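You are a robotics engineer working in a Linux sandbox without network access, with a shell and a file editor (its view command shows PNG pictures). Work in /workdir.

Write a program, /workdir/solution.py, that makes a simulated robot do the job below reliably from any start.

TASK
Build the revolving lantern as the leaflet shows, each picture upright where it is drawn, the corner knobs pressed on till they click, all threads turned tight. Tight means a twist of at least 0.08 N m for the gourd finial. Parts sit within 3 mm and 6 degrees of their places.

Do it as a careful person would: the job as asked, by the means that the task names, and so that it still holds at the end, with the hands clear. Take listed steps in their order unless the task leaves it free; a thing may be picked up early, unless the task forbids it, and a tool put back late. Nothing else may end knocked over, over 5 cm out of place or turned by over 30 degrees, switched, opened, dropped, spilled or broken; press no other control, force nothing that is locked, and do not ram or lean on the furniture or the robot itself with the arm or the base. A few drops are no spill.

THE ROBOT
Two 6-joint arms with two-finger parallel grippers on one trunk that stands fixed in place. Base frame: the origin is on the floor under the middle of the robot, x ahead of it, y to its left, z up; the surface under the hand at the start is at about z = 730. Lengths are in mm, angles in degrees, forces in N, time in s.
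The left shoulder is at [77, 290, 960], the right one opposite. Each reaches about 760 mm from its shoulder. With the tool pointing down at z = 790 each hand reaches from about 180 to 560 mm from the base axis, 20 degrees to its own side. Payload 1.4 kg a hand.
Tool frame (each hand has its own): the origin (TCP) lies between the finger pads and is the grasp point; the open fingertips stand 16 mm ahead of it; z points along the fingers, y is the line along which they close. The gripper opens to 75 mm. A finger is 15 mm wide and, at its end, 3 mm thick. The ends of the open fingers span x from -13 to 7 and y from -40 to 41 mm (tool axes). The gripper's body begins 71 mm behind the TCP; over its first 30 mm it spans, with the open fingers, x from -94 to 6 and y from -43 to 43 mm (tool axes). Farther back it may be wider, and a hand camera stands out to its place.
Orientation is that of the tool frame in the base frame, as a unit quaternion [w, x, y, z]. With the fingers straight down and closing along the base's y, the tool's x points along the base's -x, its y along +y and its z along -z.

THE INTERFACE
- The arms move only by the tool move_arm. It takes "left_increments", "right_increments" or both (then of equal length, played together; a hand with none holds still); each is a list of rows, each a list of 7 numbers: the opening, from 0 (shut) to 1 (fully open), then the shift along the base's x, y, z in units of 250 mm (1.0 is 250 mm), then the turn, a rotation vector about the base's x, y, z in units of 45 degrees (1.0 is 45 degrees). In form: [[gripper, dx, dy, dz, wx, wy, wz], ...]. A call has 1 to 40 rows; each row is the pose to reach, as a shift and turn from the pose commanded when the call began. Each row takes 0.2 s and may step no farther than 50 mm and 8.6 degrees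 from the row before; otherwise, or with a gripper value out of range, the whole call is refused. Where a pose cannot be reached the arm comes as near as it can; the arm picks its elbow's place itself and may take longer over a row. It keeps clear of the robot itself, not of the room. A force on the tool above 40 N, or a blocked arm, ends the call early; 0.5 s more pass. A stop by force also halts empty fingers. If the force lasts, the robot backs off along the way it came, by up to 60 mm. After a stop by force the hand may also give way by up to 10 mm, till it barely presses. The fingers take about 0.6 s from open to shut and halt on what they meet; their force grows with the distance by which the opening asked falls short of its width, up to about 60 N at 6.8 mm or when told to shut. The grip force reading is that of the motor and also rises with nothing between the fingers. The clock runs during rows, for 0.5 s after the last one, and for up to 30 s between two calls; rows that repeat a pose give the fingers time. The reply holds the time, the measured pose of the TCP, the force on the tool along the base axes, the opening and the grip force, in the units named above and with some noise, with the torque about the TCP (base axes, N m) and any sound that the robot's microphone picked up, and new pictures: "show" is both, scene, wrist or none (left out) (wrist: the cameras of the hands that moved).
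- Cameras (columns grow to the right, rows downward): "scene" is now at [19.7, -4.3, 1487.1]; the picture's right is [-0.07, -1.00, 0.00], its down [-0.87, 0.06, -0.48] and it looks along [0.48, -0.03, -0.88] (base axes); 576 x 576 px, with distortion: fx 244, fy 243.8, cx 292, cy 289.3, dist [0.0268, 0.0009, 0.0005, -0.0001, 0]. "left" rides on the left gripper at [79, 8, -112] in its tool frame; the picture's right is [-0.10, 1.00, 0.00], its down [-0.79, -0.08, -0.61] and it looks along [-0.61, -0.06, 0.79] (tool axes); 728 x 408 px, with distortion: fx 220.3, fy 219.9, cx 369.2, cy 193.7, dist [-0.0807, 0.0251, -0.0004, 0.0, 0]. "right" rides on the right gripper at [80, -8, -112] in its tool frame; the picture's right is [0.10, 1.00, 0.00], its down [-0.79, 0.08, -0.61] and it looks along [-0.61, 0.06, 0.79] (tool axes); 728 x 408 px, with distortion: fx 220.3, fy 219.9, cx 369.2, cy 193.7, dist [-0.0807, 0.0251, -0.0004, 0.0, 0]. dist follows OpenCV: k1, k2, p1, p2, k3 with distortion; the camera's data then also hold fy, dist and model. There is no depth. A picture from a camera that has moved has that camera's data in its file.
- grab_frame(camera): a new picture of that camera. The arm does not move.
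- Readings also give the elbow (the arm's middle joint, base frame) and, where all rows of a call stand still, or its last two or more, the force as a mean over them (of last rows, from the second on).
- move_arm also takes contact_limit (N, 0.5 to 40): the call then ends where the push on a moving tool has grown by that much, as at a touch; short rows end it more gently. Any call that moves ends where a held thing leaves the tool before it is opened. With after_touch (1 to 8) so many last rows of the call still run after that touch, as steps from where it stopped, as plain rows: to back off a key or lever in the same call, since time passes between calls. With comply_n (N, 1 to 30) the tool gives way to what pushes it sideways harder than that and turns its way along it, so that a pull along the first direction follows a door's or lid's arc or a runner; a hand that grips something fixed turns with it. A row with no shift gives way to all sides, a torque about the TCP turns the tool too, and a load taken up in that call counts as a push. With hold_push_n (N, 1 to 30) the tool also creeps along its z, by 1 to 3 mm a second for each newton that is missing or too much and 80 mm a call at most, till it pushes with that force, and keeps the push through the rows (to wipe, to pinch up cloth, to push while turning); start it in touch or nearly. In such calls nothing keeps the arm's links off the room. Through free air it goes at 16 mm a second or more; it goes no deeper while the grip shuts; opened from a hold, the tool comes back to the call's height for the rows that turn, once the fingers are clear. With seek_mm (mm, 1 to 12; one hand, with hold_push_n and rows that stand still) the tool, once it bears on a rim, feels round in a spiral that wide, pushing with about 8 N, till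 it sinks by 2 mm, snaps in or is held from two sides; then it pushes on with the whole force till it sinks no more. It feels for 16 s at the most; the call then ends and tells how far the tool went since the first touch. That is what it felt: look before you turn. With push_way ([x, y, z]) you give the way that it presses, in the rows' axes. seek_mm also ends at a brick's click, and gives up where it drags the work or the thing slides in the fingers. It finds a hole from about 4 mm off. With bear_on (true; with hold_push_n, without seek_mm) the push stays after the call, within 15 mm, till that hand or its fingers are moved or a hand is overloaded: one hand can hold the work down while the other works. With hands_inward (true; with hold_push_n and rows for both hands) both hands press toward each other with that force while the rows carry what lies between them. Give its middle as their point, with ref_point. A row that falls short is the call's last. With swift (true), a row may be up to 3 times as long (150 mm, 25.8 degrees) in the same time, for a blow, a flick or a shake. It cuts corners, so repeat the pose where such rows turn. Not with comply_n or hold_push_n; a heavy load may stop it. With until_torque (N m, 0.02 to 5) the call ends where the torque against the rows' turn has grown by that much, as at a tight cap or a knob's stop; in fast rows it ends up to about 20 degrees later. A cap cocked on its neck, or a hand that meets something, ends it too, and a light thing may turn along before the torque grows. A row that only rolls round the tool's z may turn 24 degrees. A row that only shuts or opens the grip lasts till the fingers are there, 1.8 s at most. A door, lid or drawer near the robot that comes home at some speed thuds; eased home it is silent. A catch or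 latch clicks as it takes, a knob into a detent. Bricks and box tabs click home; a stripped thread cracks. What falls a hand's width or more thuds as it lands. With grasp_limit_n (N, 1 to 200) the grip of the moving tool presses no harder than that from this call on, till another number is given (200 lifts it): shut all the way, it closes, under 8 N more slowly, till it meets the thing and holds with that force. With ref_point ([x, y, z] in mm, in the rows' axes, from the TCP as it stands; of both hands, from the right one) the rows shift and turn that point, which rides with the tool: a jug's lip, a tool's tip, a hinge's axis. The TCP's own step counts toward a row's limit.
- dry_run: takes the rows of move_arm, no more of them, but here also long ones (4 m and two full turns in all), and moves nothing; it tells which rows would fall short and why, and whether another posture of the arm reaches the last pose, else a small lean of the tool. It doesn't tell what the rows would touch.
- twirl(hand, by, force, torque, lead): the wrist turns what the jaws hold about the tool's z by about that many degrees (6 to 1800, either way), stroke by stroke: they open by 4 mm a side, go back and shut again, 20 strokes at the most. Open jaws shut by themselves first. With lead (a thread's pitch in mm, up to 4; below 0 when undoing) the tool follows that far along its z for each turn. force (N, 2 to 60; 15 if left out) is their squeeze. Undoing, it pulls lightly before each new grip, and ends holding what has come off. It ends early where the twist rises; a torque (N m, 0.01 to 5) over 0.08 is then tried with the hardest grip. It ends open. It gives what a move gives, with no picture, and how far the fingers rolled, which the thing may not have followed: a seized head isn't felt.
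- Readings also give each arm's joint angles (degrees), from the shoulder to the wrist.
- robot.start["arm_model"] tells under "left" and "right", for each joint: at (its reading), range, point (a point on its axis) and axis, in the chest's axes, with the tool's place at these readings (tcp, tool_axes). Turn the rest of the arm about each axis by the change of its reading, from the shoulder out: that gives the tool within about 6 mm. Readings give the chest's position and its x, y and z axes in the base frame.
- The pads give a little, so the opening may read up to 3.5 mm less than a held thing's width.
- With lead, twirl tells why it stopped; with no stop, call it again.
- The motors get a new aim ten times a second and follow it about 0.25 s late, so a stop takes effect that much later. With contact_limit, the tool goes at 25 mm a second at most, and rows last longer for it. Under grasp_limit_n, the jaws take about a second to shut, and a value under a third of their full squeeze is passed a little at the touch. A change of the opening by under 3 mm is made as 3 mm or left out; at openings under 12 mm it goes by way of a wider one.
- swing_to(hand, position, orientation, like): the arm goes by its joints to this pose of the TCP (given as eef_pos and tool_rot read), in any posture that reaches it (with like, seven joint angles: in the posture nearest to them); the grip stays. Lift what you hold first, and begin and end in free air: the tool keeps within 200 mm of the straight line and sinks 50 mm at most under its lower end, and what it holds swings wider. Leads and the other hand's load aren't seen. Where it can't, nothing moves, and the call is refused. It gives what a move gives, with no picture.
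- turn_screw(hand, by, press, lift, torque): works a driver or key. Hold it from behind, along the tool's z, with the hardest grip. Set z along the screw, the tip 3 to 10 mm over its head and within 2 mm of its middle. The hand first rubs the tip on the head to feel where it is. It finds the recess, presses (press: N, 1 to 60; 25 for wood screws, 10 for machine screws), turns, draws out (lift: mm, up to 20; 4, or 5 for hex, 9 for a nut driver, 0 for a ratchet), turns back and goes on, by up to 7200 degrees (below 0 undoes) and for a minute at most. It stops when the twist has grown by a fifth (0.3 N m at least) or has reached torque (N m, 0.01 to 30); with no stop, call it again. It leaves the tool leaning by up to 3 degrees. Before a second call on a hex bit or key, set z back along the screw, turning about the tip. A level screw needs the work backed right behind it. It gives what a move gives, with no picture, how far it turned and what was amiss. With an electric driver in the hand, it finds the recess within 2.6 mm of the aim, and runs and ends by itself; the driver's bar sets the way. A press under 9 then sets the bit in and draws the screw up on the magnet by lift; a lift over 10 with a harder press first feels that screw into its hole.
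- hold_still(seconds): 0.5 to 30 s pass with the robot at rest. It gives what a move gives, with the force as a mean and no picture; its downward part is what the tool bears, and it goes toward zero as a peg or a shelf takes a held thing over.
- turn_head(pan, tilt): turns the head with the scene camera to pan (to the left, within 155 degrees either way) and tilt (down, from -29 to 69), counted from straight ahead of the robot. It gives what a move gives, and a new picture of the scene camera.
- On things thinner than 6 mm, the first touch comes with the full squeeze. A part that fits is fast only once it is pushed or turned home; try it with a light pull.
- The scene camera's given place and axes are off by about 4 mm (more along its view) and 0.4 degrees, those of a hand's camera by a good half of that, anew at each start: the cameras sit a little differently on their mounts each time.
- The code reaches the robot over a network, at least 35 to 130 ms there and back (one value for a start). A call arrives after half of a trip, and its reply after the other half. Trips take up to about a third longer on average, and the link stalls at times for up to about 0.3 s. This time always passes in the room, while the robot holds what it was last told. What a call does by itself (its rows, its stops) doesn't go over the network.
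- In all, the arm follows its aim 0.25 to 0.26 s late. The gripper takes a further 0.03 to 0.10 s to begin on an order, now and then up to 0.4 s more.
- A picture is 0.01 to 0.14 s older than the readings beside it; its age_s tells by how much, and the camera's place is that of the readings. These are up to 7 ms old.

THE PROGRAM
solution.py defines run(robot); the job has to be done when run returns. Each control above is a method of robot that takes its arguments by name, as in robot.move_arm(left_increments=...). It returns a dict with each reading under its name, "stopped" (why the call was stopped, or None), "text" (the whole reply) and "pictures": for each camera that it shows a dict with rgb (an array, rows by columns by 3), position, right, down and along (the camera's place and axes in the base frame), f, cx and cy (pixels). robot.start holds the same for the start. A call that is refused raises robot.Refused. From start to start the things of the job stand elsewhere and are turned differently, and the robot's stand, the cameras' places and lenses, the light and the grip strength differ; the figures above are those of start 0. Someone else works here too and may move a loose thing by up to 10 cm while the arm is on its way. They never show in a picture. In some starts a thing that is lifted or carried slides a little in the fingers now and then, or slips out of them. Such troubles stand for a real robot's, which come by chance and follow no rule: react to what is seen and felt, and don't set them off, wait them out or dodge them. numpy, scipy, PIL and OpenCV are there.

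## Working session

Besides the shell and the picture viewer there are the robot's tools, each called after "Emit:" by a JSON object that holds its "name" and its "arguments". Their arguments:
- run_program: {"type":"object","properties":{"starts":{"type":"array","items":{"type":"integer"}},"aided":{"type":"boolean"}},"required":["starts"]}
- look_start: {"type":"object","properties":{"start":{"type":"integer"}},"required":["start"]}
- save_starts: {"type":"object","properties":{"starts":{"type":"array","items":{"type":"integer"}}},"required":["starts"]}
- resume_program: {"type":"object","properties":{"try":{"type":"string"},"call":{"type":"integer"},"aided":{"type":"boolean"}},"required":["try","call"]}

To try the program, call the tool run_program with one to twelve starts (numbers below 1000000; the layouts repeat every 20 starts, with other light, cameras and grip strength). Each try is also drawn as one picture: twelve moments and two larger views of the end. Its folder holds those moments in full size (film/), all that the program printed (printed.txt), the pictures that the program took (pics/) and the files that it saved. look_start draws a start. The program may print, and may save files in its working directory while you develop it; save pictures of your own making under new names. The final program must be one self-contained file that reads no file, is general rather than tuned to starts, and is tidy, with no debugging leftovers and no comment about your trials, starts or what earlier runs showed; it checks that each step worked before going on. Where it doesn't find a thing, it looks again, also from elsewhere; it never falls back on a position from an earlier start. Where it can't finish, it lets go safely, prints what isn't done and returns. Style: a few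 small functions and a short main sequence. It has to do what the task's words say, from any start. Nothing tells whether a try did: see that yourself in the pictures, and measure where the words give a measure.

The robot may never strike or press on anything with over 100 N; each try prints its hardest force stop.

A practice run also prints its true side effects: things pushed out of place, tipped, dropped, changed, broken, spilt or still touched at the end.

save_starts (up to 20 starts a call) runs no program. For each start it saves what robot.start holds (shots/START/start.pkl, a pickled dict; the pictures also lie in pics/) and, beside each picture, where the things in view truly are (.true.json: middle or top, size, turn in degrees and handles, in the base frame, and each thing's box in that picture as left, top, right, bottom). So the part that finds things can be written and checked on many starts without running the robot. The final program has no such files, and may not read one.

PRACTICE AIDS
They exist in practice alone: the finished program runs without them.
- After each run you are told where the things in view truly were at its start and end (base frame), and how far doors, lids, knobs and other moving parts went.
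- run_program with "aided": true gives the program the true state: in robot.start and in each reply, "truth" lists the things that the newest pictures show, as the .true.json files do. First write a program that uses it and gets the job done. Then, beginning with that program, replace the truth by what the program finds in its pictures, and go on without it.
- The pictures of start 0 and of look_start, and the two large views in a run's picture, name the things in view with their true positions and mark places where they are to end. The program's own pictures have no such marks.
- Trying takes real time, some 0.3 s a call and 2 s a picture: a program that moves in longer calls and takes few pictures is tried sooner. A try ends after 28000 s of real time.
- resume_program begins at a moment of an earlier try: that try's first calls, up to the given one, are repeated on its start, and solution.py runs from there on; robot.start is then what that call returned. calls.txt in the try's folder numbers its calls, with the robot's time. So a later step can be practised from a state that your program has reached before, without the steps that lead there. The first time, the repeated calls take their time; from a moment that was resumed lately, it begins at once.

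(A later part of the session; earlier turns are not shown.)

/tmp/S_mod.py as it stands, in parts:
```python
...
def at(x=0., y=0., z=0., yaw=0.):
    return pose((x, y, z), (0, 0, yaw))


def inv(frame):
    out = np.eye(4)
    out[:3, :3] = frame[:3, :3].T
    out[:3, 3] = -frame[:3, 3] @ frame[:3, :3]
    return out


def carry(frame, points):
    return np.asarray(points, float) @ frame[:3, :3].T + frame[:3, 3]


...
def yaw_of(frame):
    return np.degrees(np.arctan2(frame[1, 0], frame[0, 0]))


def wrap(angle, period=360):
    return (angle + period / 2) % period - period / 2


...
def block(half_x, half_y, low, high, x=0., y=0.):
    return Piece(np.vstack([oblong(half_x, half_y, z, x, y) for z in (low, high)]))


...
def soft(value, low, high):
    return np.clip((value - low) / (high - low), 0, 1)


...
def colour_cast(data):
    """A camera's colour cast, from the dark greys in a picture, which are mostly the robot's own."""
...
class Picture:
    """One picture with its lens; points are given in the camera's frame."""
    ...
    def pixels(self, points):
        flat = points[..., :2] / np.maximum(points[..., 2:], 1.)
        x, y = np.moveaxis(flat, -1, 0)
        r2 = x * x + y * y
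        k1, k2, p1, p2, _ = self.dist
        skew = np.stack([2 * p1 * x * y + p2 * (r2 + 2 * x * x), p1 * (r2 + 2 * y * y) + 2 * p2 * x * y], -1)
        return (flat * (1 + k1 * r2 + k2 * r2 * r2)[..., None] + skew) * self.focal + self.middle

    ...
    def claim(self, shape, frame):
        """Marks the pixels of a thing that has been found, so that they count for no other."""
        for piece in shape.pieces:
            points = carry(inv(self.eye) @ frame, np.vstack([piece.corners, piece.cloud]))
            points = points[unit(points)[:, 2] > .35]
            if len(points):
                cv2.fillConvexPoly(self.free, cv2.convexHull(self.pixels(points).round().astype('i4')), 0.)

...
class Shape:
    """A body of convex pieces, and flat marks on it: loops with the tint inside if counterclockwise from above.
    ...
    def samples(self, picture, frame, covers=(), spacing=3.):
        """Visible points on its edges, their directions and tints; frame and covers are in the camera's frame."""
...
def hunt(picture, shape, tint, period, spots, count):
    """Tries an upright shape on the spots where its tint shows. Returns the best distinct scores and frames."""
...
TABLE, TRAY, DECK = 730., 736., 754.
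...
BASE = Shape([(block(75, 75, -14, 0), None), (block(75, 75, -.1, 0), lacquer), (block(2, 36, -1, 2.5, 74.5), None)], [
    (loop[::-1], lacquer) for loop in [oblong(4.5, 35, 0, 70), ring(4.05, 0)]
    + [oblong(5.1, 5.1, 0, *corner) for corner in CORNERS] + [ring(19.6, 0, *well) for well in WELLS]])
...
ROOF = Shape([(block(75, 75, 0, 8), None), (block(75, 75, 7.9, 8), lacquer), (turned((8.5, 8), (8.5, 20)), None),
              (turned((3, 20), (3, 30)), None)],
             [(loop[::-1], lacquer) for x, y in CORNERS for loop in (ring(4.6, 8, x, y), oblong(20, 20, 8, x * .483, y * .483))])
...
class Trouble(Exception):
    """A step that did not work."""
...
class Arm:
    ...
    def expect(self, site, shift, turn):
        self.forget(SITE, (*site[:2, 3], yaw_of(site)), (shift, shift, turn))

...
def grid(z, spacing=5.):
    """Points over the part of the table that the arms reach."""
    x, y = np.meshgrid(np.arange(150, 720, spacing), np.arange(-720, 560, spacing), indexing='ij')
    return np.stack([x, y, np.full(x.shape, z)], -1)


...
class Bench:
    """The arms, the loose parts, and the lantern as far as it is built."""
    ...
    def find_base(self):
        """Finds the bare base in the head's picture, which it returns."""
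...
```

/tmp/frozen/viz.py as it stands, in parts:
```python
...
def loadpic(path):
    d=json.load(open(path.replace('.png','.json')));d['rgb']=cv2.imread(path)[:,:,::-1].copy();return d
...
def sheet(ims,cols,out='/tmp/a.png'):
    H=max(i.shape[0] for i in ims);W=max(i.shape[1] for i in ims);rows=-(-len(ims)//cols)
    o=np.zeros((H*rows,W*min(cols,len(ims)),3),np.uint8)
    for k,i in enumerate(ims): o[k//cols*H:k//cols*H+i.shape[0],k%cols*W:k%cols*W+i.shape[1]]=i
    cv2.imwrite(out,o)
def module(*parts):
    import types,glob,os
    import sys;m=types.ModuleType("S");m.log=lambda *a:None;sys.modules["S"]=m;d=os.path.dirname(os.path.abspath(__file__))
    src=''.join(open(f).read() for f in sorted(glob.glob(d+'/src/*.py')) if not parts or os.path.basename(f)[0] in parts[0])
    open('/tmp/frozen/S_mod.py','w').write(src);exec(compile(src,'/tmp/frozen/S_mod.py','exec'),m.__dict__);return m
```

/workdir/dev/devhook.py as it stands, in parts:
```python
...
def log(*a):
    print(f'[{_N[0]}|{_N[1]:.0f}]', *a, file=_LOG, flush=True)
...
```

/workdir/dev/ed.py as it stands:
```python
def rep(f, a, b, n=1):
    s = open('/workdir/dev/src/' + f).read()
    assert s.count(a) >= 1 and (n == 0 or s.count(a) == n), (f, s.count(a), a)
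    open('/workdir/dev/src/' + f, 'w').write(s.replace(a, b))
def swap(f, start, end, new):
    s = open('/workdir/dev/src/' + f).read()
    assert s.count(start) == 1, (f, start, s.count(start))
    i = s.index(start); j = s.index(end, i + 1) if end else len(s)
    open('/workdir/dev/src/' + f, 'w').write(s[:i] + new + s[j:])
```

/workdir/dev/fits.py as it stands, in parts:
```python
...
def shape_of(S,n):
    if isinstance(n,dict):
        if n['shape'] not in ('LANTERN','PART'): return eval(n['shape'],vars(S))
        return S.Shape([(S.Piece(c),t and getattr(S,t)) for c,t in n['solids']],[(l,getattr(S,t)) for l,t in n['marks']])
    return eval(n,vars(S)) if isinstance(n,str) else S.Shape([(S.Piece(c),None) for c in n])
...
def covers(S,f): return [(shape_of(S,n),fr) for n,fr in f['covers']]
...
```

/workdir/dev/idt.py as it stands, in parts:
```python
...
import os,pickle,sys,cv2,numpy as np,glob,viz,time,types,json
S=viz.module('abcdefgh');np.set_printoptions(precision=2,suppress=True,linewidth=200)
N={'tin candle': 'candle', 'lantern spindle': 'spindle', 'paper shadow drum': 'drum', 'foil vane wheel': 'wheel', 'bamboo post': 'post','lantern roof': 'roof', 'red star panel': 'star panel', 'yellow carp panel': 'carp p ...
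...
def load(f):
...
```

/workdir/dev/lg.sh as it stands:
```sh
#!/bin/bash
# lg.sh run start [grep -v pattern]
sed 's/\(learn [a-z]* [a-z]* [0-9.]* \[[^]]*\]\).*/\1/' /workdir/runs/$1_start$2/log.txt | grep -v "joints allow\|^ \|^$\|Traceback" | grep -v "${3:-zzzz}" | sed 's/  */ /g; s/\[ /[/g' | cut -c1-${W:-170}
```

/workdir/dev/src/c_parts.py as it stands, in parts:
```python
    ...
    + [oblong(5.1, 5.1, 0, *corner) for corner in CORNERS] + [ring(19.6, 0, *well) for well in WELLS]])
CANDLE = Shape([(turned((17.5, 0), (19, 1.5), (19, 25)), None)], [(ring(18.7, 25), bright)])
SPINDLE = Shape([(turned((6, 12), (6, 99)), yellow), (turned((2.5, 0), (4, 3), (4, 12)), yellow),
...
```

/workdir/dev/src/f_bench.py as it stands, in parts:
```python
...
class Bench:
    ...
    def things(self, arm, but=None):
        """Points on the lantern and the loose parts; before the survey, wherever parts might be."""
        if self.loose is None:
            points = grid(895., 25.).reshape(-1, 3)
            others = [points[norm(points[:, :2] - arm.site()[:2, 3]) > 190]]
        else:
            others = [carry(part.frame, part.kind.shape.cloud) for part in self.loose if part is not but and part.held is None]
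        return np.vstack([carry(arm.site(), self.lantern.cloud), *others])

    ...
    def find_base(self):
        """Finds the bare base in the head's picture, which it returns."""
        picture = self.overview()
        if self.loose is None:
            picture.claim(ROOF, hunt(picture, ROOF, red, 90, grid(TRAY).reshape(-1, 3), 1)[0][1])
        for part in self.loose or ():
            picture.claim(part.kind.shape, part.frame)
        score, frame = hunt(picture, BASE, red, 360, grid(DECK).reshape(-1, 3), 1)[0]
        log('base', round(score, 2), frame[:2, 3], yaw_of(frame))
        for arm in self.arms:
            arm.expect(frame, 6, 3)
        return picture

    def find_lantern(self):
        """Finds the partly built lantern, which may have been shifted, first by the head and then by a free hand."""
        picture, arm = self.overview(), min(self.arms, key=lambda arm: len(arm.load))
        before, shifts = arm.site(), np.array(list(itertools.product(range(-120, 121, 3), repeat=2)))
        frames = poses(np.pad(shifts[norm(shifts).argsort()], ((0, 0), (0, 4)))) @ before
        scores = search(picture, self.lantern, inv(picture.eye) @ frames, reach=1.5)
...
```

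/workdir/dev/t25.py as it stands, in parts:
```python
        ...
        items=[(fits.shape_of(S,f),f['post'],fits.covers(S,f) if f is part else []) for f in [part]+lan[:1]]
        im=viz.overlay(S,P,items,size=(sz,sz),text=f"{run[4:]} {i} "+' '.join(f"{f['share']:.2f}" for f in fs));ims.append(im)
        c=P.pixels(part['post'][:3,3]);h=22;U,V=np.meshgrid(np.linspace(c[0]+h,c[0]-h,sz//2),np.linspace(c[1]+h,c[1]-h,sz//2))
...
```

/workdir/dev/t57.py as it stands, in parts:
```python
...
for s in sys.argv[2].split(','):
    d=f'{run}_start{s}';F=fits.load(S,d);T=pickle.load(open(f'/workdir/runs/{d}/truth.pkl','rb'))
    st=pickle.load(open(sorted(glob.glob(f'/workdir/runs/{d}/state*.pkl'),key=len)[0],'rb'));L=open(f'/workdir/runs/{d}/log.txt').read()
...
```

View /tmp/a.png

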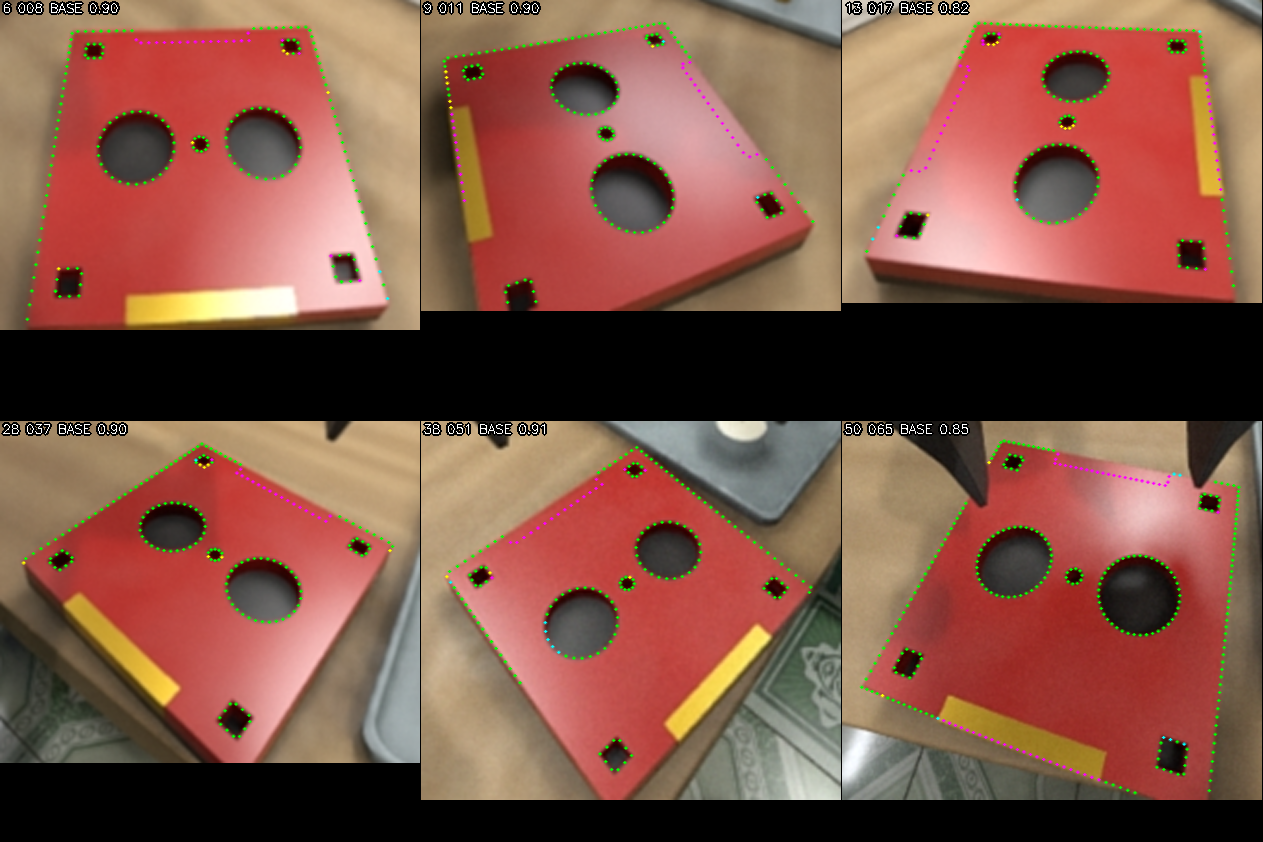

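```bash
cd /workdir/dev; grep -h "\] base [0-9]" ../runs/040_start*/log.txt ../runs/039_start*/log.txt | cut -c1-60; python3 -c "
import cv2
a=cv2.imread('../runs/040_start73/pics/004_scene.png')
cv2.imwrite('/tmp/a.png',cv2.resize(a[130:400,100:500],None,fx=3,fy=3,interpolation=cv2.INTER_CUBIC))"
```

```text
[3|7] base 0.18 [515.38 -15.23] 6.587186782273506
[3|7] base 0.33 [ 365.59 -148.74] 89.79202035368891
[3|7] base 0.3 [562.73 -76.94] -24.523089086269735
[3|9] base 0.37 [ 258.51 -149.61] 115.91736470995708
[3|5] base 0.31 [ 504.3 -170.6] 103.84465872378837
[3|8] base 0.38 [ 338.   -159.18] -72.54061916631858
[3|8] base 0.29 [ 403.95 -162.22] -29.14870125297355
[3|9] base 0.15 [523.8   28.92] 41.87936321615819
[3|6] base 0.24 [ 463.41 -116.6 ] -73.27537997439543
[3|7] base 0.12 [335.67 -38.84] 42.15400732702864
[3|7] base 0.28 [478.19 -82.47] -17.296461765304436
[3|10] base 0.15 [413.17 -53.96] -53.906233141784945
[3|8] base 0.3 [401.15 -87.64] -83.68385983389612
[3|8] base 0.27 [ 355.01 -117.92] -95.03908759325543
[3|5] base 0.2 [414.82  11.36] 133.4278694511545
[3|8] base 0.2 [ 464.15 -110.45] -23.145277382562462
[3|5] base 0.27 [520.3   18.65] -134.66544810082334
[3|8] base 0.31 [443.31 -57.3 ] -18.84540181374069
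[3|8] base 0.4 [481.62 -79.79] -16.45102646647234
[25|57] base 0.35 [369.83 -69.09] -16.155341276211633
[3|9] base 0.3 [521.1  -15.65] 8.306750151750812
[3|7] base 0.39 [574.95 -79.08] -23.655341276211622
[3|8] base 0.27 [ 259.98 -144.87] 117.33638575224954
[3|5] base 0.43 [ 514.33 -168.84] 102.15400732702862
[3|8] base 0.33 [ 336.55 -148.79] -71.71343710469115
```

View /tmp/a.png

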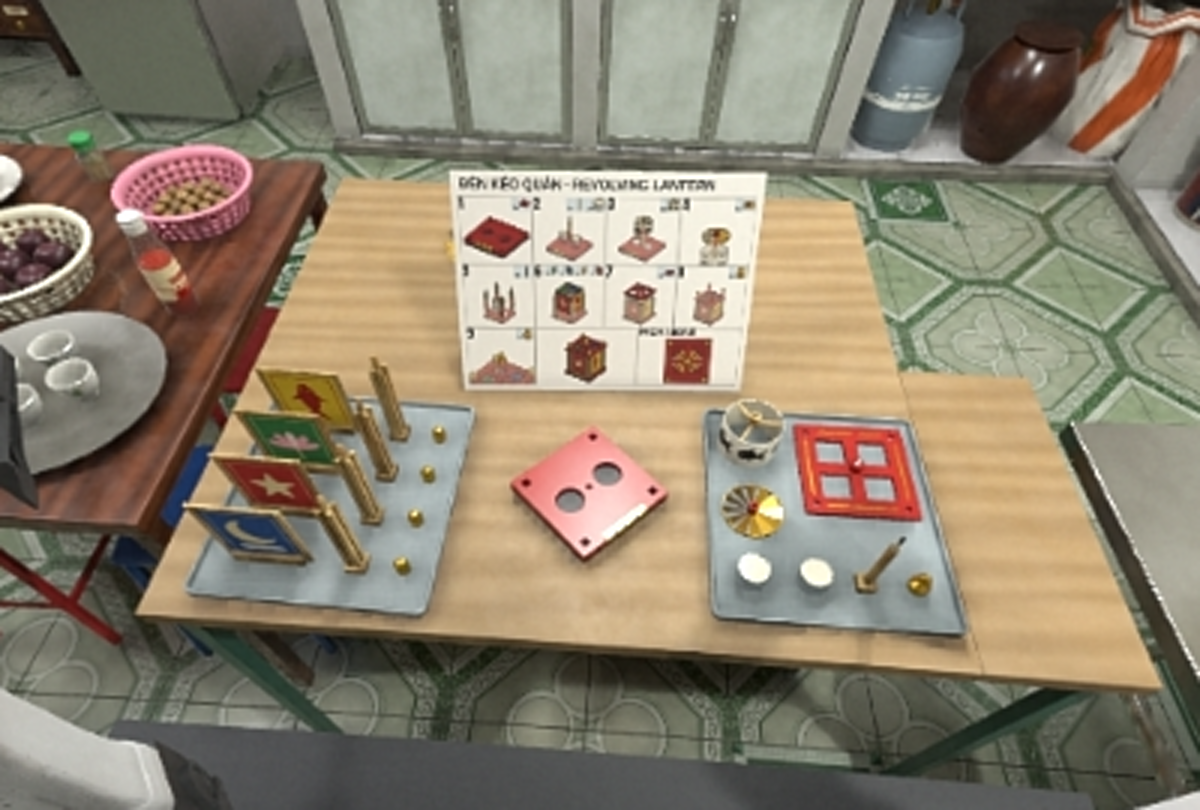

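```bash
cd /workdir/dev; cat > tb.py <<'E'
import viz,glob,pickle,numpy as np,cv2,sys,json
np.set_printoptions(precision=2,suppress=True,linewidth=200)
S=viz.module('abcdefgh');ims=[]
for d in sorted(glob.glob('../runs/040_start*')+glob.glob('../runs/039_start*')+glob.glob('../runs/038_start*')):
    fs=sorted(glob.glob(d+'/pics/*_scene.png'))
    if len(fs)<2: continue
    cast=S.colour_cast(viz.loadpic(fs[0]));P=S.Picture(viz.loadpic(fs[1]),cast)
    T=pickle.load(open(d+'/truth.pkl','rb'))[0][2];B=[x for x in T if 'base' in x['name']][0]
    R=S.hunt(P,S.ROOF,S.red,90,S.grid(S.TRAY).reshape(-1,3),2);P.claim(S.ROOF,R[0][1])
    H=S.hunt(P,S.BASE,S.red,360,S.grid(S.DECK).reshape(-1,3),3)
    print(d[8:],'roof',np.array([r[0] for r in R]),'base',[(round(float(s),2),int(np.hypot(*(f[:2,3]-B['centre'][:2]))),int(S.wrap(S.yaw_of(f)-B['yaw']+90))) for s,f in H])
    c=P.pixels(S.carry(S.inv(P.eye),np.array(B['centre'],float))).astype(int)
    im=cv2.resize(P.rgb[c[1]-45:c[1]+45,c[0]-45:c[0]+45,::-1].clip(0,255).astype('u1'),None,fx=1.7,fy=1.7,interpolation=cv2.INTER_CUBIC);cv2.putText(im,d[8:].replace('start',''),(0,12),0,.4,(255,255,255));ims.append(im)
viz.sheet(ims,9)
E
python3 tb.py
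```

```text
038_start0 roof [0.4  0.14] base [(0.3, 5, 0), (0.12, 55, 48), (0.1, 58, -16)]
038_start13 roof [0.27 0.15] base [(0.27, 1, 0), (0.1, 64, 155), (0.1, 65, -158)]
038_start17 roof [0.32 0.15] base [(0.24, 9, 0), (0.1, 65, 155), (0.08, 60, -156)]
038_start2 roof [0.33 0.13] base [(0.33, 4, 0), (0.14, 62, -160), (0.11, 60, -26)]
038_start4 roof [0.15 0.13] base [(0.22, 9, 0), (0.1, 68, -160), (0.09, 55, 161)]
038_start5 roof [0.29 0.14] base [(0.39, 8, 1), (0.13, 60, 21), (0.11, 10, -139)]
038_start6 roof [0.27 0.13] base [(0.27, 7, 1), (0.13, 59, 21), (0.11, 57, -51)]
038_start9 roof [0.14 0.12] base [(0.2, 10, 1), (0.12, 73, 159), (0.11, 58, -159)]
039_start0 roof [0.4  0.14] base [(0.3, 5, 0), (0.12, 55, 48), (0.1, 58, -16)]
039_start1 roof [0.28 0.14] base [(0.27, 3, 0), (0.11, 63, -18), (0.11, 61, 19)]
039_start10 roof [0.3  0.14] base [(0.2, 3, 0), (0.12, 61, 157), (0.12, 63, 23)]
039_start11 roof [0.25 0.14] base [(0.2, 4, 2), (0.13, 66, 28), (0.1, 64, 160)]
039_start13 roof [0.27 0.15] base [(0.27, 1, 0), (0.1, 64, 155), (0.1, 65, -158)]
039_start14 roof [0.42 0.15] base [(0.31, 10, 0), (0.11, 57, 24), (0.1, 52, -47)]
039_start18 roof [0.43 0.32] base [(0.4, 2, 0), (0.13, 67, 26), (0.12, 67, -18)]
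039_start3 roof [0.33 0.15] base [(0.3, 1, 0), (0.12, 63, -24), (0.12, 63, -157)]
039_start5 roof [0.29 0.14] base [(0.39, 8, 1), (0.13, 60, 21), (0.11, 10, -139)]
039_start6 roof [0.27 0.13] base [(0.27, 7, 1), (0.13, 59, 21), (0.11, 57, -51)]
039_start7 roof [0.36 0.28] base [(0.43, 10, 0), (0.13, 53, -158), (0.13, 73, 156)]
039_start8 roof [0.31 0.15] base [(0.33, 3, 0), (0.13, 67, 158), (0.13, 68, 18)]
040_start63 roof [0.25 0.13] base [(0.18, 5, -1), (0.12, 59, -25), (0.11, 59, -154)]
040_start64 roof [0.35 0.25] base [(0.33, 4, 0), (0.13, 54, 49), (0.09, 69, -164)]
040_start65 roof [0.27 0.14] base [(0.3, 4, 0), (0.12, 64, 157), (0.11, 25, -139)]
040_start66 roof [0.41 0.16] base [(0.37, 2, 0), (0.14, 60, 128), (0.13, 64, 19)]
040_start67 roof [0.17 0.12] base [(0.31, 3, 0), (0.13, 65, 157), (0.13, 60, -156)]
040_start68 roof [0.36 0.14] base [(0.38, 11, 0), (0.13, 71, 23), (0.12, 68, 161)]
040_start72 roof [0.25 0.14] base [(0.29, 3, 0), (0.13, 61, 20), (0.13, 61, 159)]
040_start73 roof [0.25 0.14] base [(0.15, 11, 176), (0.1, 69, 148), (0.1, 66, -159)]
040_start75 roof [0.27 0.12] base [(0.24, 4, 0), (0.11, 65, -18), (0.11, 61, 25)]
040_start76 roof [0.33 0.13] base [(0.12, 5, 0), (0.08, 337, 19), (0.06, 373, -137)]
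040_start78 roof [0.28 0.13] base [(0.28, 6, 0), (0.12, 66, 157), (0.12, 65, 25)]
040_start79 roof [0.29 0.14] base [(0.15, 6, 2), (0.09, 351, -142), (0.08, 433, -102)]
```

View /tmp/a.png

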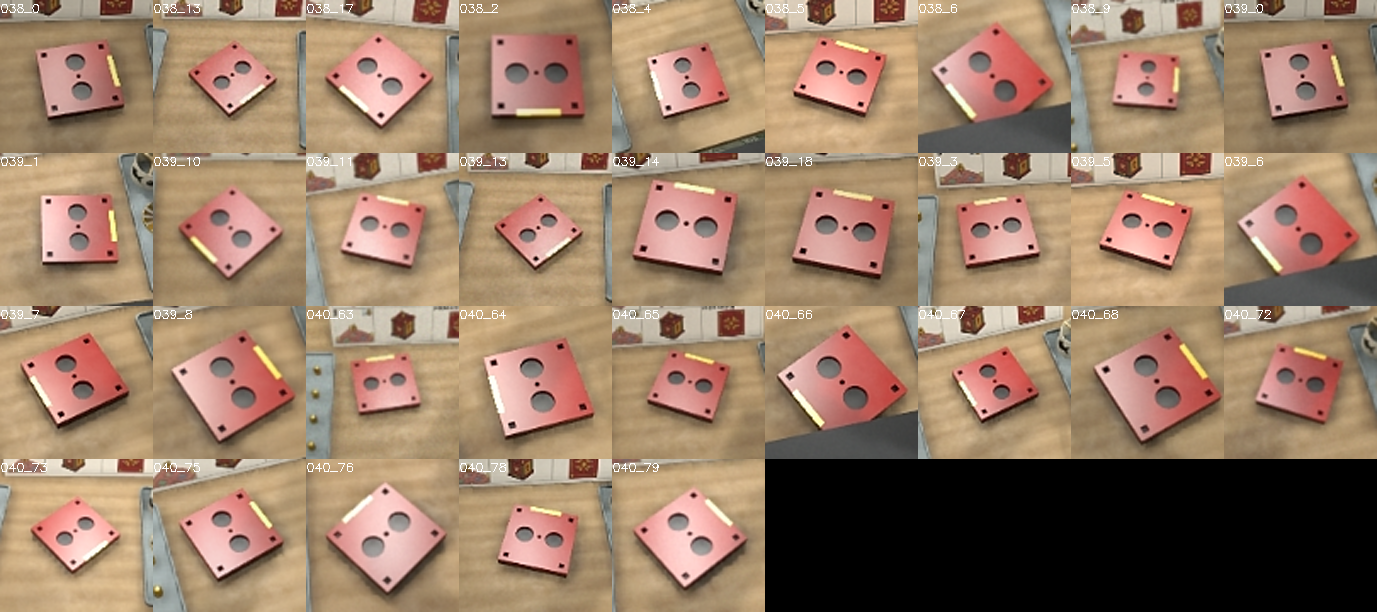

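```bash
cd /workdir/dev; cat > tb.py <<'E'
import viz,glob,pickle,numpy as np,cv2,sys,json
np.set_printoptions(precision=2,suppress=True,linewidth=200)
S=viz.module('abcdefgh');ims=[]
def rosy(rgb):
    r, g, b = np.moveaxis(rgb, -1, 0)
    return S.soft((r + b - 2 * g) / (r + g + b + 60), 0, .06)
A=S.Shape([(p,t and rosy) for p,t in S.BASE.solids],[(l,rosy) for l,t in S.BASE.marks])
for d in sorted(glob.glob('../runs/040_start*')+glob.glob('../runs/039_start*')+glob.glob('../runs/038_start[49]')+glob.glob('../runs/038_start17')):
    fs=sorted(glob.glob(d+'/pics/*_scene.png'))
    if len(fs)<2: continue
    cast=S.colour_cast(viz.loadpic(fs[0]));P=S.Picture(viz.loadpic(fs[1]),cast)
    T=pickle.load(open(d+'/truth.pkl','rb'))[0][2];B=[x for x in T if 'base' in x['name']][0]
    H=S.hunt(P,A,rosy,360,S.grid(S.DECK).reshape(-1,3),5)
    print(d[8:],'base',[(round(float(s),2),int(np.hypot(*(f[:2,3]-B['centre'][:2]))),int(S.wrap(S.yaw_of(f)-B['yaw']+90))) for s,f in H])
E
time python3 tb.py
```

```text
038_start17 base [(0.22, 9, 0), (0.17, 322, 41), (0.16, 346, -49), (0.16, 321, 90), (0.13, 284, 143)]
038_start4 base [(0.19, 11, 1), (0.19, 391, -44), (0.18, 419, 0), (0.14, 361, -176), (0.14, 402, -86)]
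038_start9 base [(0.18, 360, -27), (0.16, 5, -1), (0.15, 331, 17), (0.14, 358, -75), (0.13, 383, 16)]
039_start0 base [(0.22, 5, 0), (0.18, 359, -94), (0.18, 355, -140), (0.18, 384, 173), (0.17, 326, -3)]
039_start1 base [(0.19, 3, 0), (0.18, 329, 53), (0.18, 356, -173), (0.17, 337, -82), (0.15, 299, 8)]
039_start10 base [(0.19, 405, 93), (0.18, 432, -43), (0.18, 411, 47), (0.17, 0, -1), (0.16, 404, -133)]
039_start11 base [(0.18, 362, 161), (0.18, 3, 0), (0.16, 366, -151), (0.14, 391, -60), (0.14, 322, -42)]
039_start13 base [(0.18, 394, -134), (0.17, 368, -84), (0.17, 0, 0), (0.16, 376, 135), (0.16, 335, 47)]
039_start14 base [(0.2, 7, 0), (0.19, 396, 108), (0.18, 368, -26), (0.17, 372, -159), (0.17, 340, -69)]
039_start18 base [(0.19, 2, 0), (0.19, 386, 107), (0.18, 364, -161), (0.18, 357, -27), (0.17, 358, 16)]
039_start3 base [(0.19, 5, 0), (0.19, 428, -55), (0.18, 456, 81), (0.18, 431, 171), (0.15, 397, -95)]
039_start5 base [(0.18, 412, 114), (0.18, 383, -108), (0.18, 386, 25), (0.17, 9, 1), (0.16, 353, -63)]
039_start6 base [(0.2, 6, 0), (0.17, 374, -25), (0.17, 348, -165), (0.16, 360, 63), (0.15, 322, 154)]
039_start7 base [(0.19, 354, 36), (0.18, 381, -12), (0.17, 356, -102), (0.17, 11, 1), (0.15, 365, 142)]
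039_start8 base [(0.19, 6, 2), (0.17, 374, 161), (0.17, 353, -107), (0.16, 346, 23), (0.16, 319, -20)]
040_start63 base [(0.19, 424, 32), (0.18, 452, 82), (0.17, 425, 170), (0.15, 5, 0), (0.14, 390, -89)]
040_start64 base [(0.21, 5, 0), (0.18, 427, 0), (0.18, 400, -138), (0.17, 409, 91), (0.16, 372, -177)]
040_start65 base [(0.18, 407, 115), (0.17, 380, -111), (0.15, 1, 1), (0.15, 365, -163), (0.13, 394, 30)]
040_start66 base [(0.21, 2, -1), (0.17, 378, -26), (0.17, 362, 64), (0.16, 324, 152), (0.16, 352, 15)]
040_start67 base [(0.18, 354, 122), (0.17, 380, -10), (0.15, 364, 143), (0.14, 321, 169), (0.13, 358, -100)]
040_start68 base [(0.19, 10, 2), (0.19, 390, 160), (0.18, 335, -18), (0.18, 367, -106), (0.16, 363, 31)]
040_start72 base [(0.18, 340, 167), (0.17, 370, 120), (0.17, 345, -149), (0.16, 311, -58), (0.13, 1, 1)]
040_start73 base [(0.18, 359, -84), (0.17, 357, 135), (0.16, 13, -1), (0.15, 362, 134), (0.13, 327, 51)]
040_start75 base [(0.18, 419, -152), (0.18, 448, 163), (0.17, 424, -105), (0.17, 5, 0), (0.15, 427, -41)]
040_start76 base [(0.21, 6, 0), (0.17, 392, 48), (0.17, 373, 137), (0.17, 367, -83), (0.16, 336, -128)]
040_start78 base [(0.19, 6, 0), (0.18, 355, -120), (0.18, 360, -163), (0.16, 468, 3), (0.15, 319, -58)]
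040_start79 base [(0.19, 4, 0), (0.18, 413, 145), (0.18, 386, -171), (0.17, 391, -124), (0.15, 355, -31)]
real	3m19.614s
user	3m18.828s
sys	0m0.944s
```

```bash
cd /workdir/dev; cat > tb.py <<'E'
import viz,glob,pickle,numpy as np,cv2,sys,json
np.set_printoptions(precision=2,suppress=True,linewidth=200)
S=viz.module('abcdefgh');ims=[]
A=S.Shape([(S.block(75,75,-14,0),S.red)],[(l[::-1] if i==0 else l,S.bright) for i,(l,t) in enumerate(S.BASE.marks)])
for d in sorted(glob.glob('../runs/040_start*')+glob.glob('../runs/039_start*')+glob.glob('../runs/038_start[49]')+glob.glob('../runs/038_start17'))[int(sys.argv[1])::2]:
    fs=sorted(glob.glob(d+'/pics/*_scene.png'))
    if len(fs)<2: continue
    cast=S.colour_cast(viz.loadpic(fs[0]));P=S.Picture(viz.loadpic(fs[1]),cast)
    T=pickle.load(open(d+'/truth.pkl','rb'))[0][2];B=[x for x in T if 'base' in x['name']][0]
    H=S.hunt(P,A,S.red,360,S.grid(S.DECK).reshape(-1,3),3)
    print(d[8:],'base',[(round(float(s),2),int(np.hypot(*(f[:2,3]-B['centre'][:2]))),int(S.wrap(S.yaw_of(f)-B['yaw']+90))) for s,f in H])
E
time (python3 tb.py 0 > /tmp/0.txt & python3 tb.py 1; wait; cat /tmp/0.txt)
```

```text
038_start4 base [(0.49, 10, 0), (0.25, 394, -178), (0.16, 669, -47)]
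039_start0 base [(0.51, 3, 0), (0.28, 358, -4), (0.14, 642, -26)]
039_start10 base [(0.47, 1, 0), (0.2, 406, -133), (0.15, 495, 0)]
039_start13 base [(0.51, 1, 0), (0.24, 367, 135), (0.17, 290, 58)]
039_start18 base [(0.52, 1, -179), (0.31, 359, 17), (0.13, 638, -91)]
039_start5 base [(0.54, 9, 179), (0.28, 384, 25), (0.16, 75, 0)]
039_start7 base [(0.52, 10, 0), (0.32, 353, 167), (0.14, 71, -91)]
040_start63 base [(0.41, 3, -179), (0.19, 426, -8), (0.16, 567, -116)]
040_start65 base [(0.5, 3, -179), (0.21, 380, 25), (0.16, 637, -83)]
040_start67 base [(0.51, 4, -1), (0.26, 356, 167), (0.16, 695, -64)]
040_start72 base [(0.45, 4, 0), (0.21, 343, -59), (0.14, 681, -82)]
040_start75 base [(0.51, 5, 1), (0.26, 421, 74), (0.14, 631, 115)]
040_start78 base [(0.52, 4, -179), (0.25, 356, 18), (0.16, 634, -101)]
038_start17 base [(0.5, 8, 0), (0.22, 320, -140), (0.14, 522, 18)]
038_start9 base [(0.4, 5, 0), (0.18, 362, 107), (0.16, 626, 162)]
039_start1 base [(0.49, 4, 0), (0.22, 331, 95), (0.16, 681, -12)]
039_start11 base [(0.44, 3, 0), (0.21, 365, -61), (0.15, 618, 87)]
039_start14 base [(0.52, 10, 0), (0.3, 372, -71), (0.14, 75, 0)]
039_start3 base [(0.51, 2, 179), (0.26, 429, -7), (0.18, 441, 141)]
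039_start6 base [(0.4, 7, -1), (0.27, 350, 154), (0.12, 687, -53)]
039_start8 base [(0.47, 4, 0), (0.27, 350, -17), (0.13, 702, 118)]
040_start64 base [(0.49, 4, 0), (0.3, 401, -178), (0.13, 661, -58)]
040_start66 base [(0.43, 2, 0), (0.31, 353, 154), (0.13, 291, -17)]
040_start68 base [(0.48, 11, 0), (0.31, 365, 162), (0.14, 701, 114)]
040_start73 base [(0.47, 13, 0), (0.2, 360, 133), (0.15, 408, -66)]
040_start76 base [(0.46, 4, 0), (0.26, 367, -130), (0.12, 591, 24)]
040_start79 base [(0.47, 1, -179), (0.27, 387, -33), (0.13, 612, -60)]
real	1m36.224s
user	3m1.906s
sys	0m0.586s
```

```bash
cd /workdir/dev; python3 - <<'E'
from ed import *
rep('c_parts','''CANDLE = Shape(''','''BASE_AFAR = Shape([(block(75, 75, -14, 0), red)], [(loop, bright) for loop, _ in BASE.marks[1:]])
PLATE = np.linspace((70, -30, 0), (70, 30, 0), 21)
CANDLE = Shape(''')
swap('f_bench','''        if self.loose is None:
            picture.claim(ROOF''','''        for arm in self.arms:
            arm.expect(frame, 6, 3)
        return picture''','''        for part in self.loose or ():
            picture.claim(part.kind.shape, part.frame)

        def redness(frame):
            colours = picture.colours(picture.pixels(carry(inv(picture.eye) @ frame, PLATE)))
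            return (colours @ (1, -2, 1)).sum() / colours.sum()

        found = hunt(picture, BASE_AFAR, red, 180, grid(DECK).reshape(-1, 3), 1)
        if not found:
            raise Trouble('the base is not to be seen')
        frame = min((found[0][1] @ at(yaw=yaw) for yaw in (0, 180)), key=redness)
        log('base', round(found[0][0], 2), frame[:2, 3], yaw_of(frame), redness(frame), redness(frame @ at(yaw=180)))
''')
E
cat ed.py; sed -n '/def find_base/,/def find_lantern/p' src/f_bench.py
```

```text
def rep(f, a, b, n=1):
    s = open('/workdir/dev/src/' + f).read()
    assert s.count(a) >= 1 and (n == 0 or s.count(a) == n), (f, s.count(a), a)
    open('/workdir/dev/src/' + f, 'w').write(s.replace(a, b))
def swap(f, start, end, new):
    s = open('/workdir/dev/src/' + f).read()
    assert s.count(start) == 1, (f, start, s.count(start))
    i = s.index(start); j = s.index(end, i + 1) if end else len(s)
    open('/workdir/dev/src/' + f, 'w').write(s[:i] + new + s[j:])
    def find_base(self):
        """Finds the bare base in the head's picture, which it returns."""
        picture = self.overview()
        if self.loose is None:
            picture.claim(ROOF, hunt(picture, ROOF, red, 90, grid(TRAY).reshape(-1, 3), 1)[0][1])
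        for part in self.loose or ():
            picture.claim(part.kind.shape, part.frame)
        score, frame = hunt(picture, BASE, red, 360, grid(DECK).reshape(-1, 3), 1)[0]
        log('base', round(score, 2), frame[:2, 3], yaw_of(frame))
        for arm in self.arms:
            arm.expect(frame, 6, 3)
        return picture

    def find_lantern(self):Traceback (most recent call last):
  File "<stdin>", line 2, in <module>
  File "/workdir/dev/ed.py", line 2, in rep
    s = open('/workdir/dev/src/' + f).read()
        ~~~~^^^^^^^^^^^^^^^^^^^^^^^^^
FileNotFoundError: [Errno 2] No such file or directory: '/workdir/dev/src/c_parts'
```

```bash
cd /workdir/dev; sed -i "s#'/workdir/dev/src/' + f#'/workdir/dev/src/' + f.replace('.py', '') + '.py'#g" ed.py; python3 - <<'E'
from ed import *
rep('c_parts','''CANDLE = Shape(''','''BASE_AFAR = Shape([(block(75, 75, -14, 0), red)], [(loop, bright) for loop, _ in BASE.marks[1:]])
PLATE = np.linspace((70, -30, 0), (70, 30, 0), 21)
CANDLE = Shape(''')
swap('f_bench','''        if self.loose is None:
            picture.claim(ROOF''','''        for arm in self.arms:
            arm.expect(frame, 6, 3)
        return picture''','''        for part in self.loose or ():
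            picture.claim(part.kind.shape, part.frame)

        def redness(frame):
            colours = picture.colours(picture.pixels(carry(inv(picture.eye) @ frame, PLATE)))
            return (colours @ (1, -2, 1)).sum() / colours.sum()

        found = hunt(picture, BASE_AFAR, red, 180, grid(DECK).reshape(-1, 3), 1)
        if not found:
            raise Trouble('the base is not to be seen')
        frame = min((found[0][1] @ at(yaw=yaw) for yaw in (0, 180)), key=redness)
        log('base', round(found[0][0], 2), frame[:2, 3], yaw_of(frame), redness(frame), redness(frame @ at(yaw=180)))
''')
E
cat > tb.py <<'E'
import viz,glob,pickle,numpy as np,cv2,sys,json,types
np.set_printoptions(precision=2,suppress=True,linewidth=200)
S=viz.module('abcdefgh');ims=[]
for d in sorted(glob.glob('../runs/040_start*')+glob.glob('../runs/039_start*')+glob.glob('../runs/038_start[49]')+glob.glob('../runs/038_start17'))[int(sys.argv[1])::2]:
    fs=sorted(glob.glob(d+'/pics/*_scene.png'))
    if len(fs)<2: continue
    cast=S.colour_cast(viz.loadpic(fs[0]));P=S.Picture(viz.loadpic(fs[1]),cast)
    T=pickle.load(open(d+'/truth.pkl','rb'))[0][2];B=[x for x in T if 'base' in x['name']][0]
    S.log=lambda *a:print(d[8:],a[1],np.hypot(*(a[2]-B['centre'][:2])).round(),round(S.wrap(a[3]-B['yaw']+90)),np.array(a[4:]))
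    S.Bench.find_base(types.SimpleNamespace(overview=lambda:P,loose=None,arms=[]))
E
time (python3 tb.py 0 > /tmp/0.txt & python3 tb.py 1; wait; cat /tmp/0.txt)
```

```text
038_start4 0.5 11.0 1 [-0.02  0.22]
039_start0 0.51 4.0 0 [-0.09  0.08]
039_start10 0.48 2.0 0 [-0.09  0.1 ]
039_start13 0.53 3.0 1 [-0.    0.17]
039_start18 0.54 2.0 0 [-0.05  0.08]
039_start5 0.55 9.0 0 [-0.04  0.09]
039_start7 0.54 10.0 1 [-0.02  0.29]
040_start63 0.42 4.0 0 [-0.05  0.07]
040_start65 0.52 4.0 0 [-0.07  0.1 ]
040_start67 0.53 4.0 -1 [-0.03  0.26]
040_start72 0.47 4.0 0 [-0.08  0.13]
040_start75 0.52 5.0 1 [-0.09  0.08]
040_start78 0.54 4.0 1 [-0.09  0.08]
038_start17 0.52 8.0 0 [-0.01  0.1 ]
038_start9 0.4 5.0 0 [-0.08  0.09]
039_start1 0.49 5.0 1 [-0.13  0.05]
039_start11 0.44 4.0 0 [-0.04  0.05]
039_start14 0.53 9.0 0 [-0.04  0.07]
039_start3 0.55 1.0 -1 [-0.03  0.06]
039_start6 0.4 7.0 -1 [-0.05  0.24]
039_start8 0.47 4.0 -1 [-0.13  0.06]
040_start64 0.51 4.0 1 [-0.    0.24]
040_start66 0.43 2.0 0 [-0.05  0.26]
040_start68 0.49 12.0 0 [-0.14  0.07]
040_start73 0.48 13.0 0 [-0.01  0.16]
040_start76 0.47 4.0 -1 [-0.01  0.08]
040_start79 0.5 2.0 1 [-0.04  0.09]
real	0m42.597s
user	1m19.672s
sys	0m0.242s
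```

```bash
cd /workdir/dev; ./lg.sh 040 65 "stops so far: .$\|stoop\|swing" | awk -F'[[|]' '$2>=684 && $2<=760' | cut -c1-200
```

```text
[686|1444] ===== finial
[689|1450] plan 4 pitch 10 [-1.59 0. 22.21] yaws -43 30 [-32.77 44.46 95.72 31.13 90.95 11.21] cant 0
[691|1455] locate 0.83 [18.61 2.63 1.78 0. -0.02 -0. ]
[692|1459] settle [0.76 -0.12 0.71]
[693|1459] locate 0.71 [-0.76 -0.14 1.18 -0.02 -0.02 -0. ]
[694|1463] settle [1.67 0.42 1.05]
[695|1465] gripped finial 23.8 16.5 [-1.02 1.41 -0.93]
[697|1467] learn right slip 0.66 [0.45 0.97 1.7 -0.06 0.41 0. ]
[697|1467] learn right slip 0.73 [-2.54 0.84 5.29 -0.05 -1.11 0. ]
[699|1474] lookout 0.23 31 False [27.11 192.88 170.96]
[701|1481] learn right slip 0.56 [0.7 -0.05 0.93 0. 0.23 0. ]
[701|1481] learn right slip 0.56 [-0.67 0.13 2.65 -0.03 -0.05 -0. ]
[701|1481] learn right site 0.89 [380.39 -53.52 -7.1 ]
[702|1481] learn left site 0.84 [378.3 -56.57 -7.13]
[702|1481] learn right slip 0.06 [-0.05 -0.05 1.09 0.01 0.27 0. ]
[702|1481] learn right slip 0.0 [-1.04 0.03 9.73 -0.32 -9.89 -0.32]
[702|1481] over [-4.09 1.32 36.66]
[703|1487] lower [0 0 15] lag [1.26 0.51 0.88] [0.07 -0.48 0.09] [-0.2, 1.4, 2.6]
[704|1487] learn right slip 0.71 [0.63 0.02 0.85 -0.03 -0.01 -0. ]
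[704|1487] learn right slip 0.65 [-1.54 0.4 3.61 -0.08 -1.14 0. ]
[704|1487] learn right site 0.87 [380.18 -53.55 -7.14]
[705|1487] learn left site 0.84 [378.7 -56.36 -7.09]
[705|1487] learn right slip 0.06 [1.64 0.03 0.52 -0.03 -0.01 0. ]
[705|1487] learn right slip 0.2 [6.12 0.05 -6.18 -0.03 -2.83 -0. ]
[705|1487] hover [1.81 -0.08 15.43]
[706|1494] lower [0. 0. 3.] lag [1.21 0.79 1.31] [-0.21 -0.02 0.02] [-0.7, 0.8, 2.1]
[707|1494] learn right slip 0.61 [0.47 0.48 1.21 -0.03 0.32 0. ]
[707|1494] learn right slip 0.67 [-1.23 0.5 2.98 -0.04 1.52 -0. ]
[707|1494] learn right site 0.84 [380.36 -53.94 -7.14]
[708|1494] learn left site 0.84 [378.97 -56.15 -7.05]
[708|1494] learn right slip 0.06 [1.21 0.49 0.97 -0.03 0.28 0. ]
[708|1494] learn right slip 0.47 [5.78 0.5 5.05 -0.04 -4.48 0. ]
[708|1494] END False [0.68 1.35 4.74] [-0.38 0.27 0.01]
[710|1505] twist -74 0.04 23.5 [-1.92 0.74 -0.23] [-3.2, -0.4, 2.9]
[711|1507] twist -92 0.09 23.5 [-1.97 0.62 -0.28] [-6.2, -3.3, 2.0]
[713|1510] TEXT move_arm heard: thud
[716|1518] learn right site 0.91 [380.47 -55.34 -7.38]
[716|1518] locate 0.0 [0. -0. 0.02 0. 0. -0. ]
[716|1518] finial 6.0 [-4.12 1.2 -0.15]
[718|1524] TROUBLE the fingers missed the finial on its stud
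[747|1568] identify finial [0.31 0.29]
[750|1572] plan 331 pitch 10 [1.53 0. 21.52] yaws 111 -150 [3.4 74.11 40.12 65.52 81.91 110.92] cant 0
[752|1578] locate 0.04 [-5.9 -15.83 0.18 0. -0. 0. ]
[752|1578] TROUBLE the finial is not where it was
```

```bash
cd /workdir/dev; python3 fits.py 040_start65 691,693,697,701,702,707,708 5 270; python3 - <<'E'
import pickle
T=pickle.load(open('/workdir/runs/040_start65/truth.pkl','rb'))
for c,t,tr in T:
    if 686<=c<=750:
        for x in tr:
            if 'finial' in x['name']: print(c,x['centre'],x['foot_top_z'],x['tilt'],x['yaw'])
E
```

```text
(no output)
```

View /tmp/a.png

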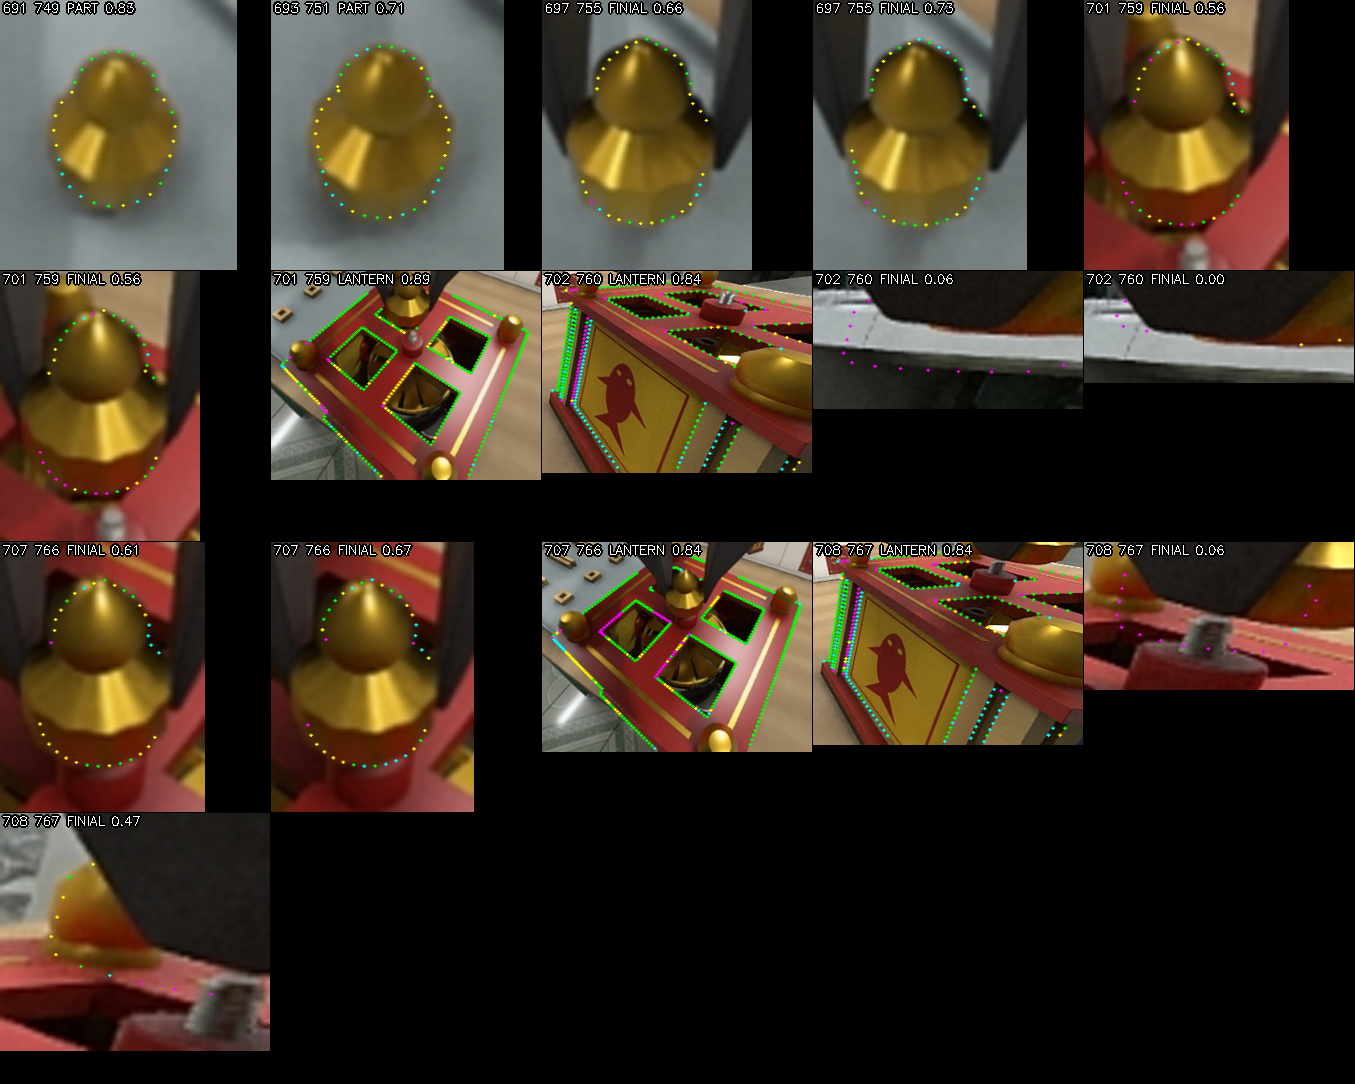

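```bash
cd /workdir/dev; cat > tf.py <<'E'
"""tf.py run_start calls: whole pictures with all fits (prior red, post green) and covers (blue)"""
import viz,fits,sys,numpy as np,cv2
S=viz.module('abcdefgh');ims=[];F=fits.load(S,sys.argv[1]);sc=float(sys.argv[3]) if len(sys.argv)>3 else 1.
for i in sys.argv[2].split(','):
    fs=[f for f in F if f['call']==int(i)];P=fits.pic(S,fs[0]);im=cv2.resize(P.rgb[:,:,::-1].clip(0,255).astype('u1'),None,fx=sc,fy=sc,interpolation=cv2.INTER_CUBIC)
    def dot(us,col):
        for u in us: p=(u+.5)*sc-.5;cv2.circle(im,(int(p[0]*16),int(p[1]*16)),12,col,-1,cv2.LINE_AA,4)
    done=set()
    for f in fs:
        if f['shape'] in done: continue
        done.add(f['shape']);sh=fits.shape_of(S,f);dot(P.pixels(S.carry(f['post'],sh.samples(P,f['post'],[] if f['shape'] not in('LANTERN','BASE') else fits.covers(S,f),3)[0])),(0,255,0))
        for c,fr in fits.covers(S,f):
            if len(c.pieces)==1 and len(c.pieces[0].corners)==16:
                c=S.Shape([(c.pieces[0],S.red)]);dot(P.pixels(S.carry(fr,c.samples(P,fr,[],3)[0])),(255,200,0))
    im=cv2.rotate(im,cv2.ROTATE_180);cv2.putText(im,i+' '+' '.join(f"{f['share']:.2f}" for f in fs),(2,14),0,.5,(255,255,255),2);ims.append(im)
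viz.sheet(ims,int(sys.argv[4]) if len(sys.argv)>4 else 2)
E
python3 tf.py 040_start65 707,708,701,702 1
```

```text
(no output)
```

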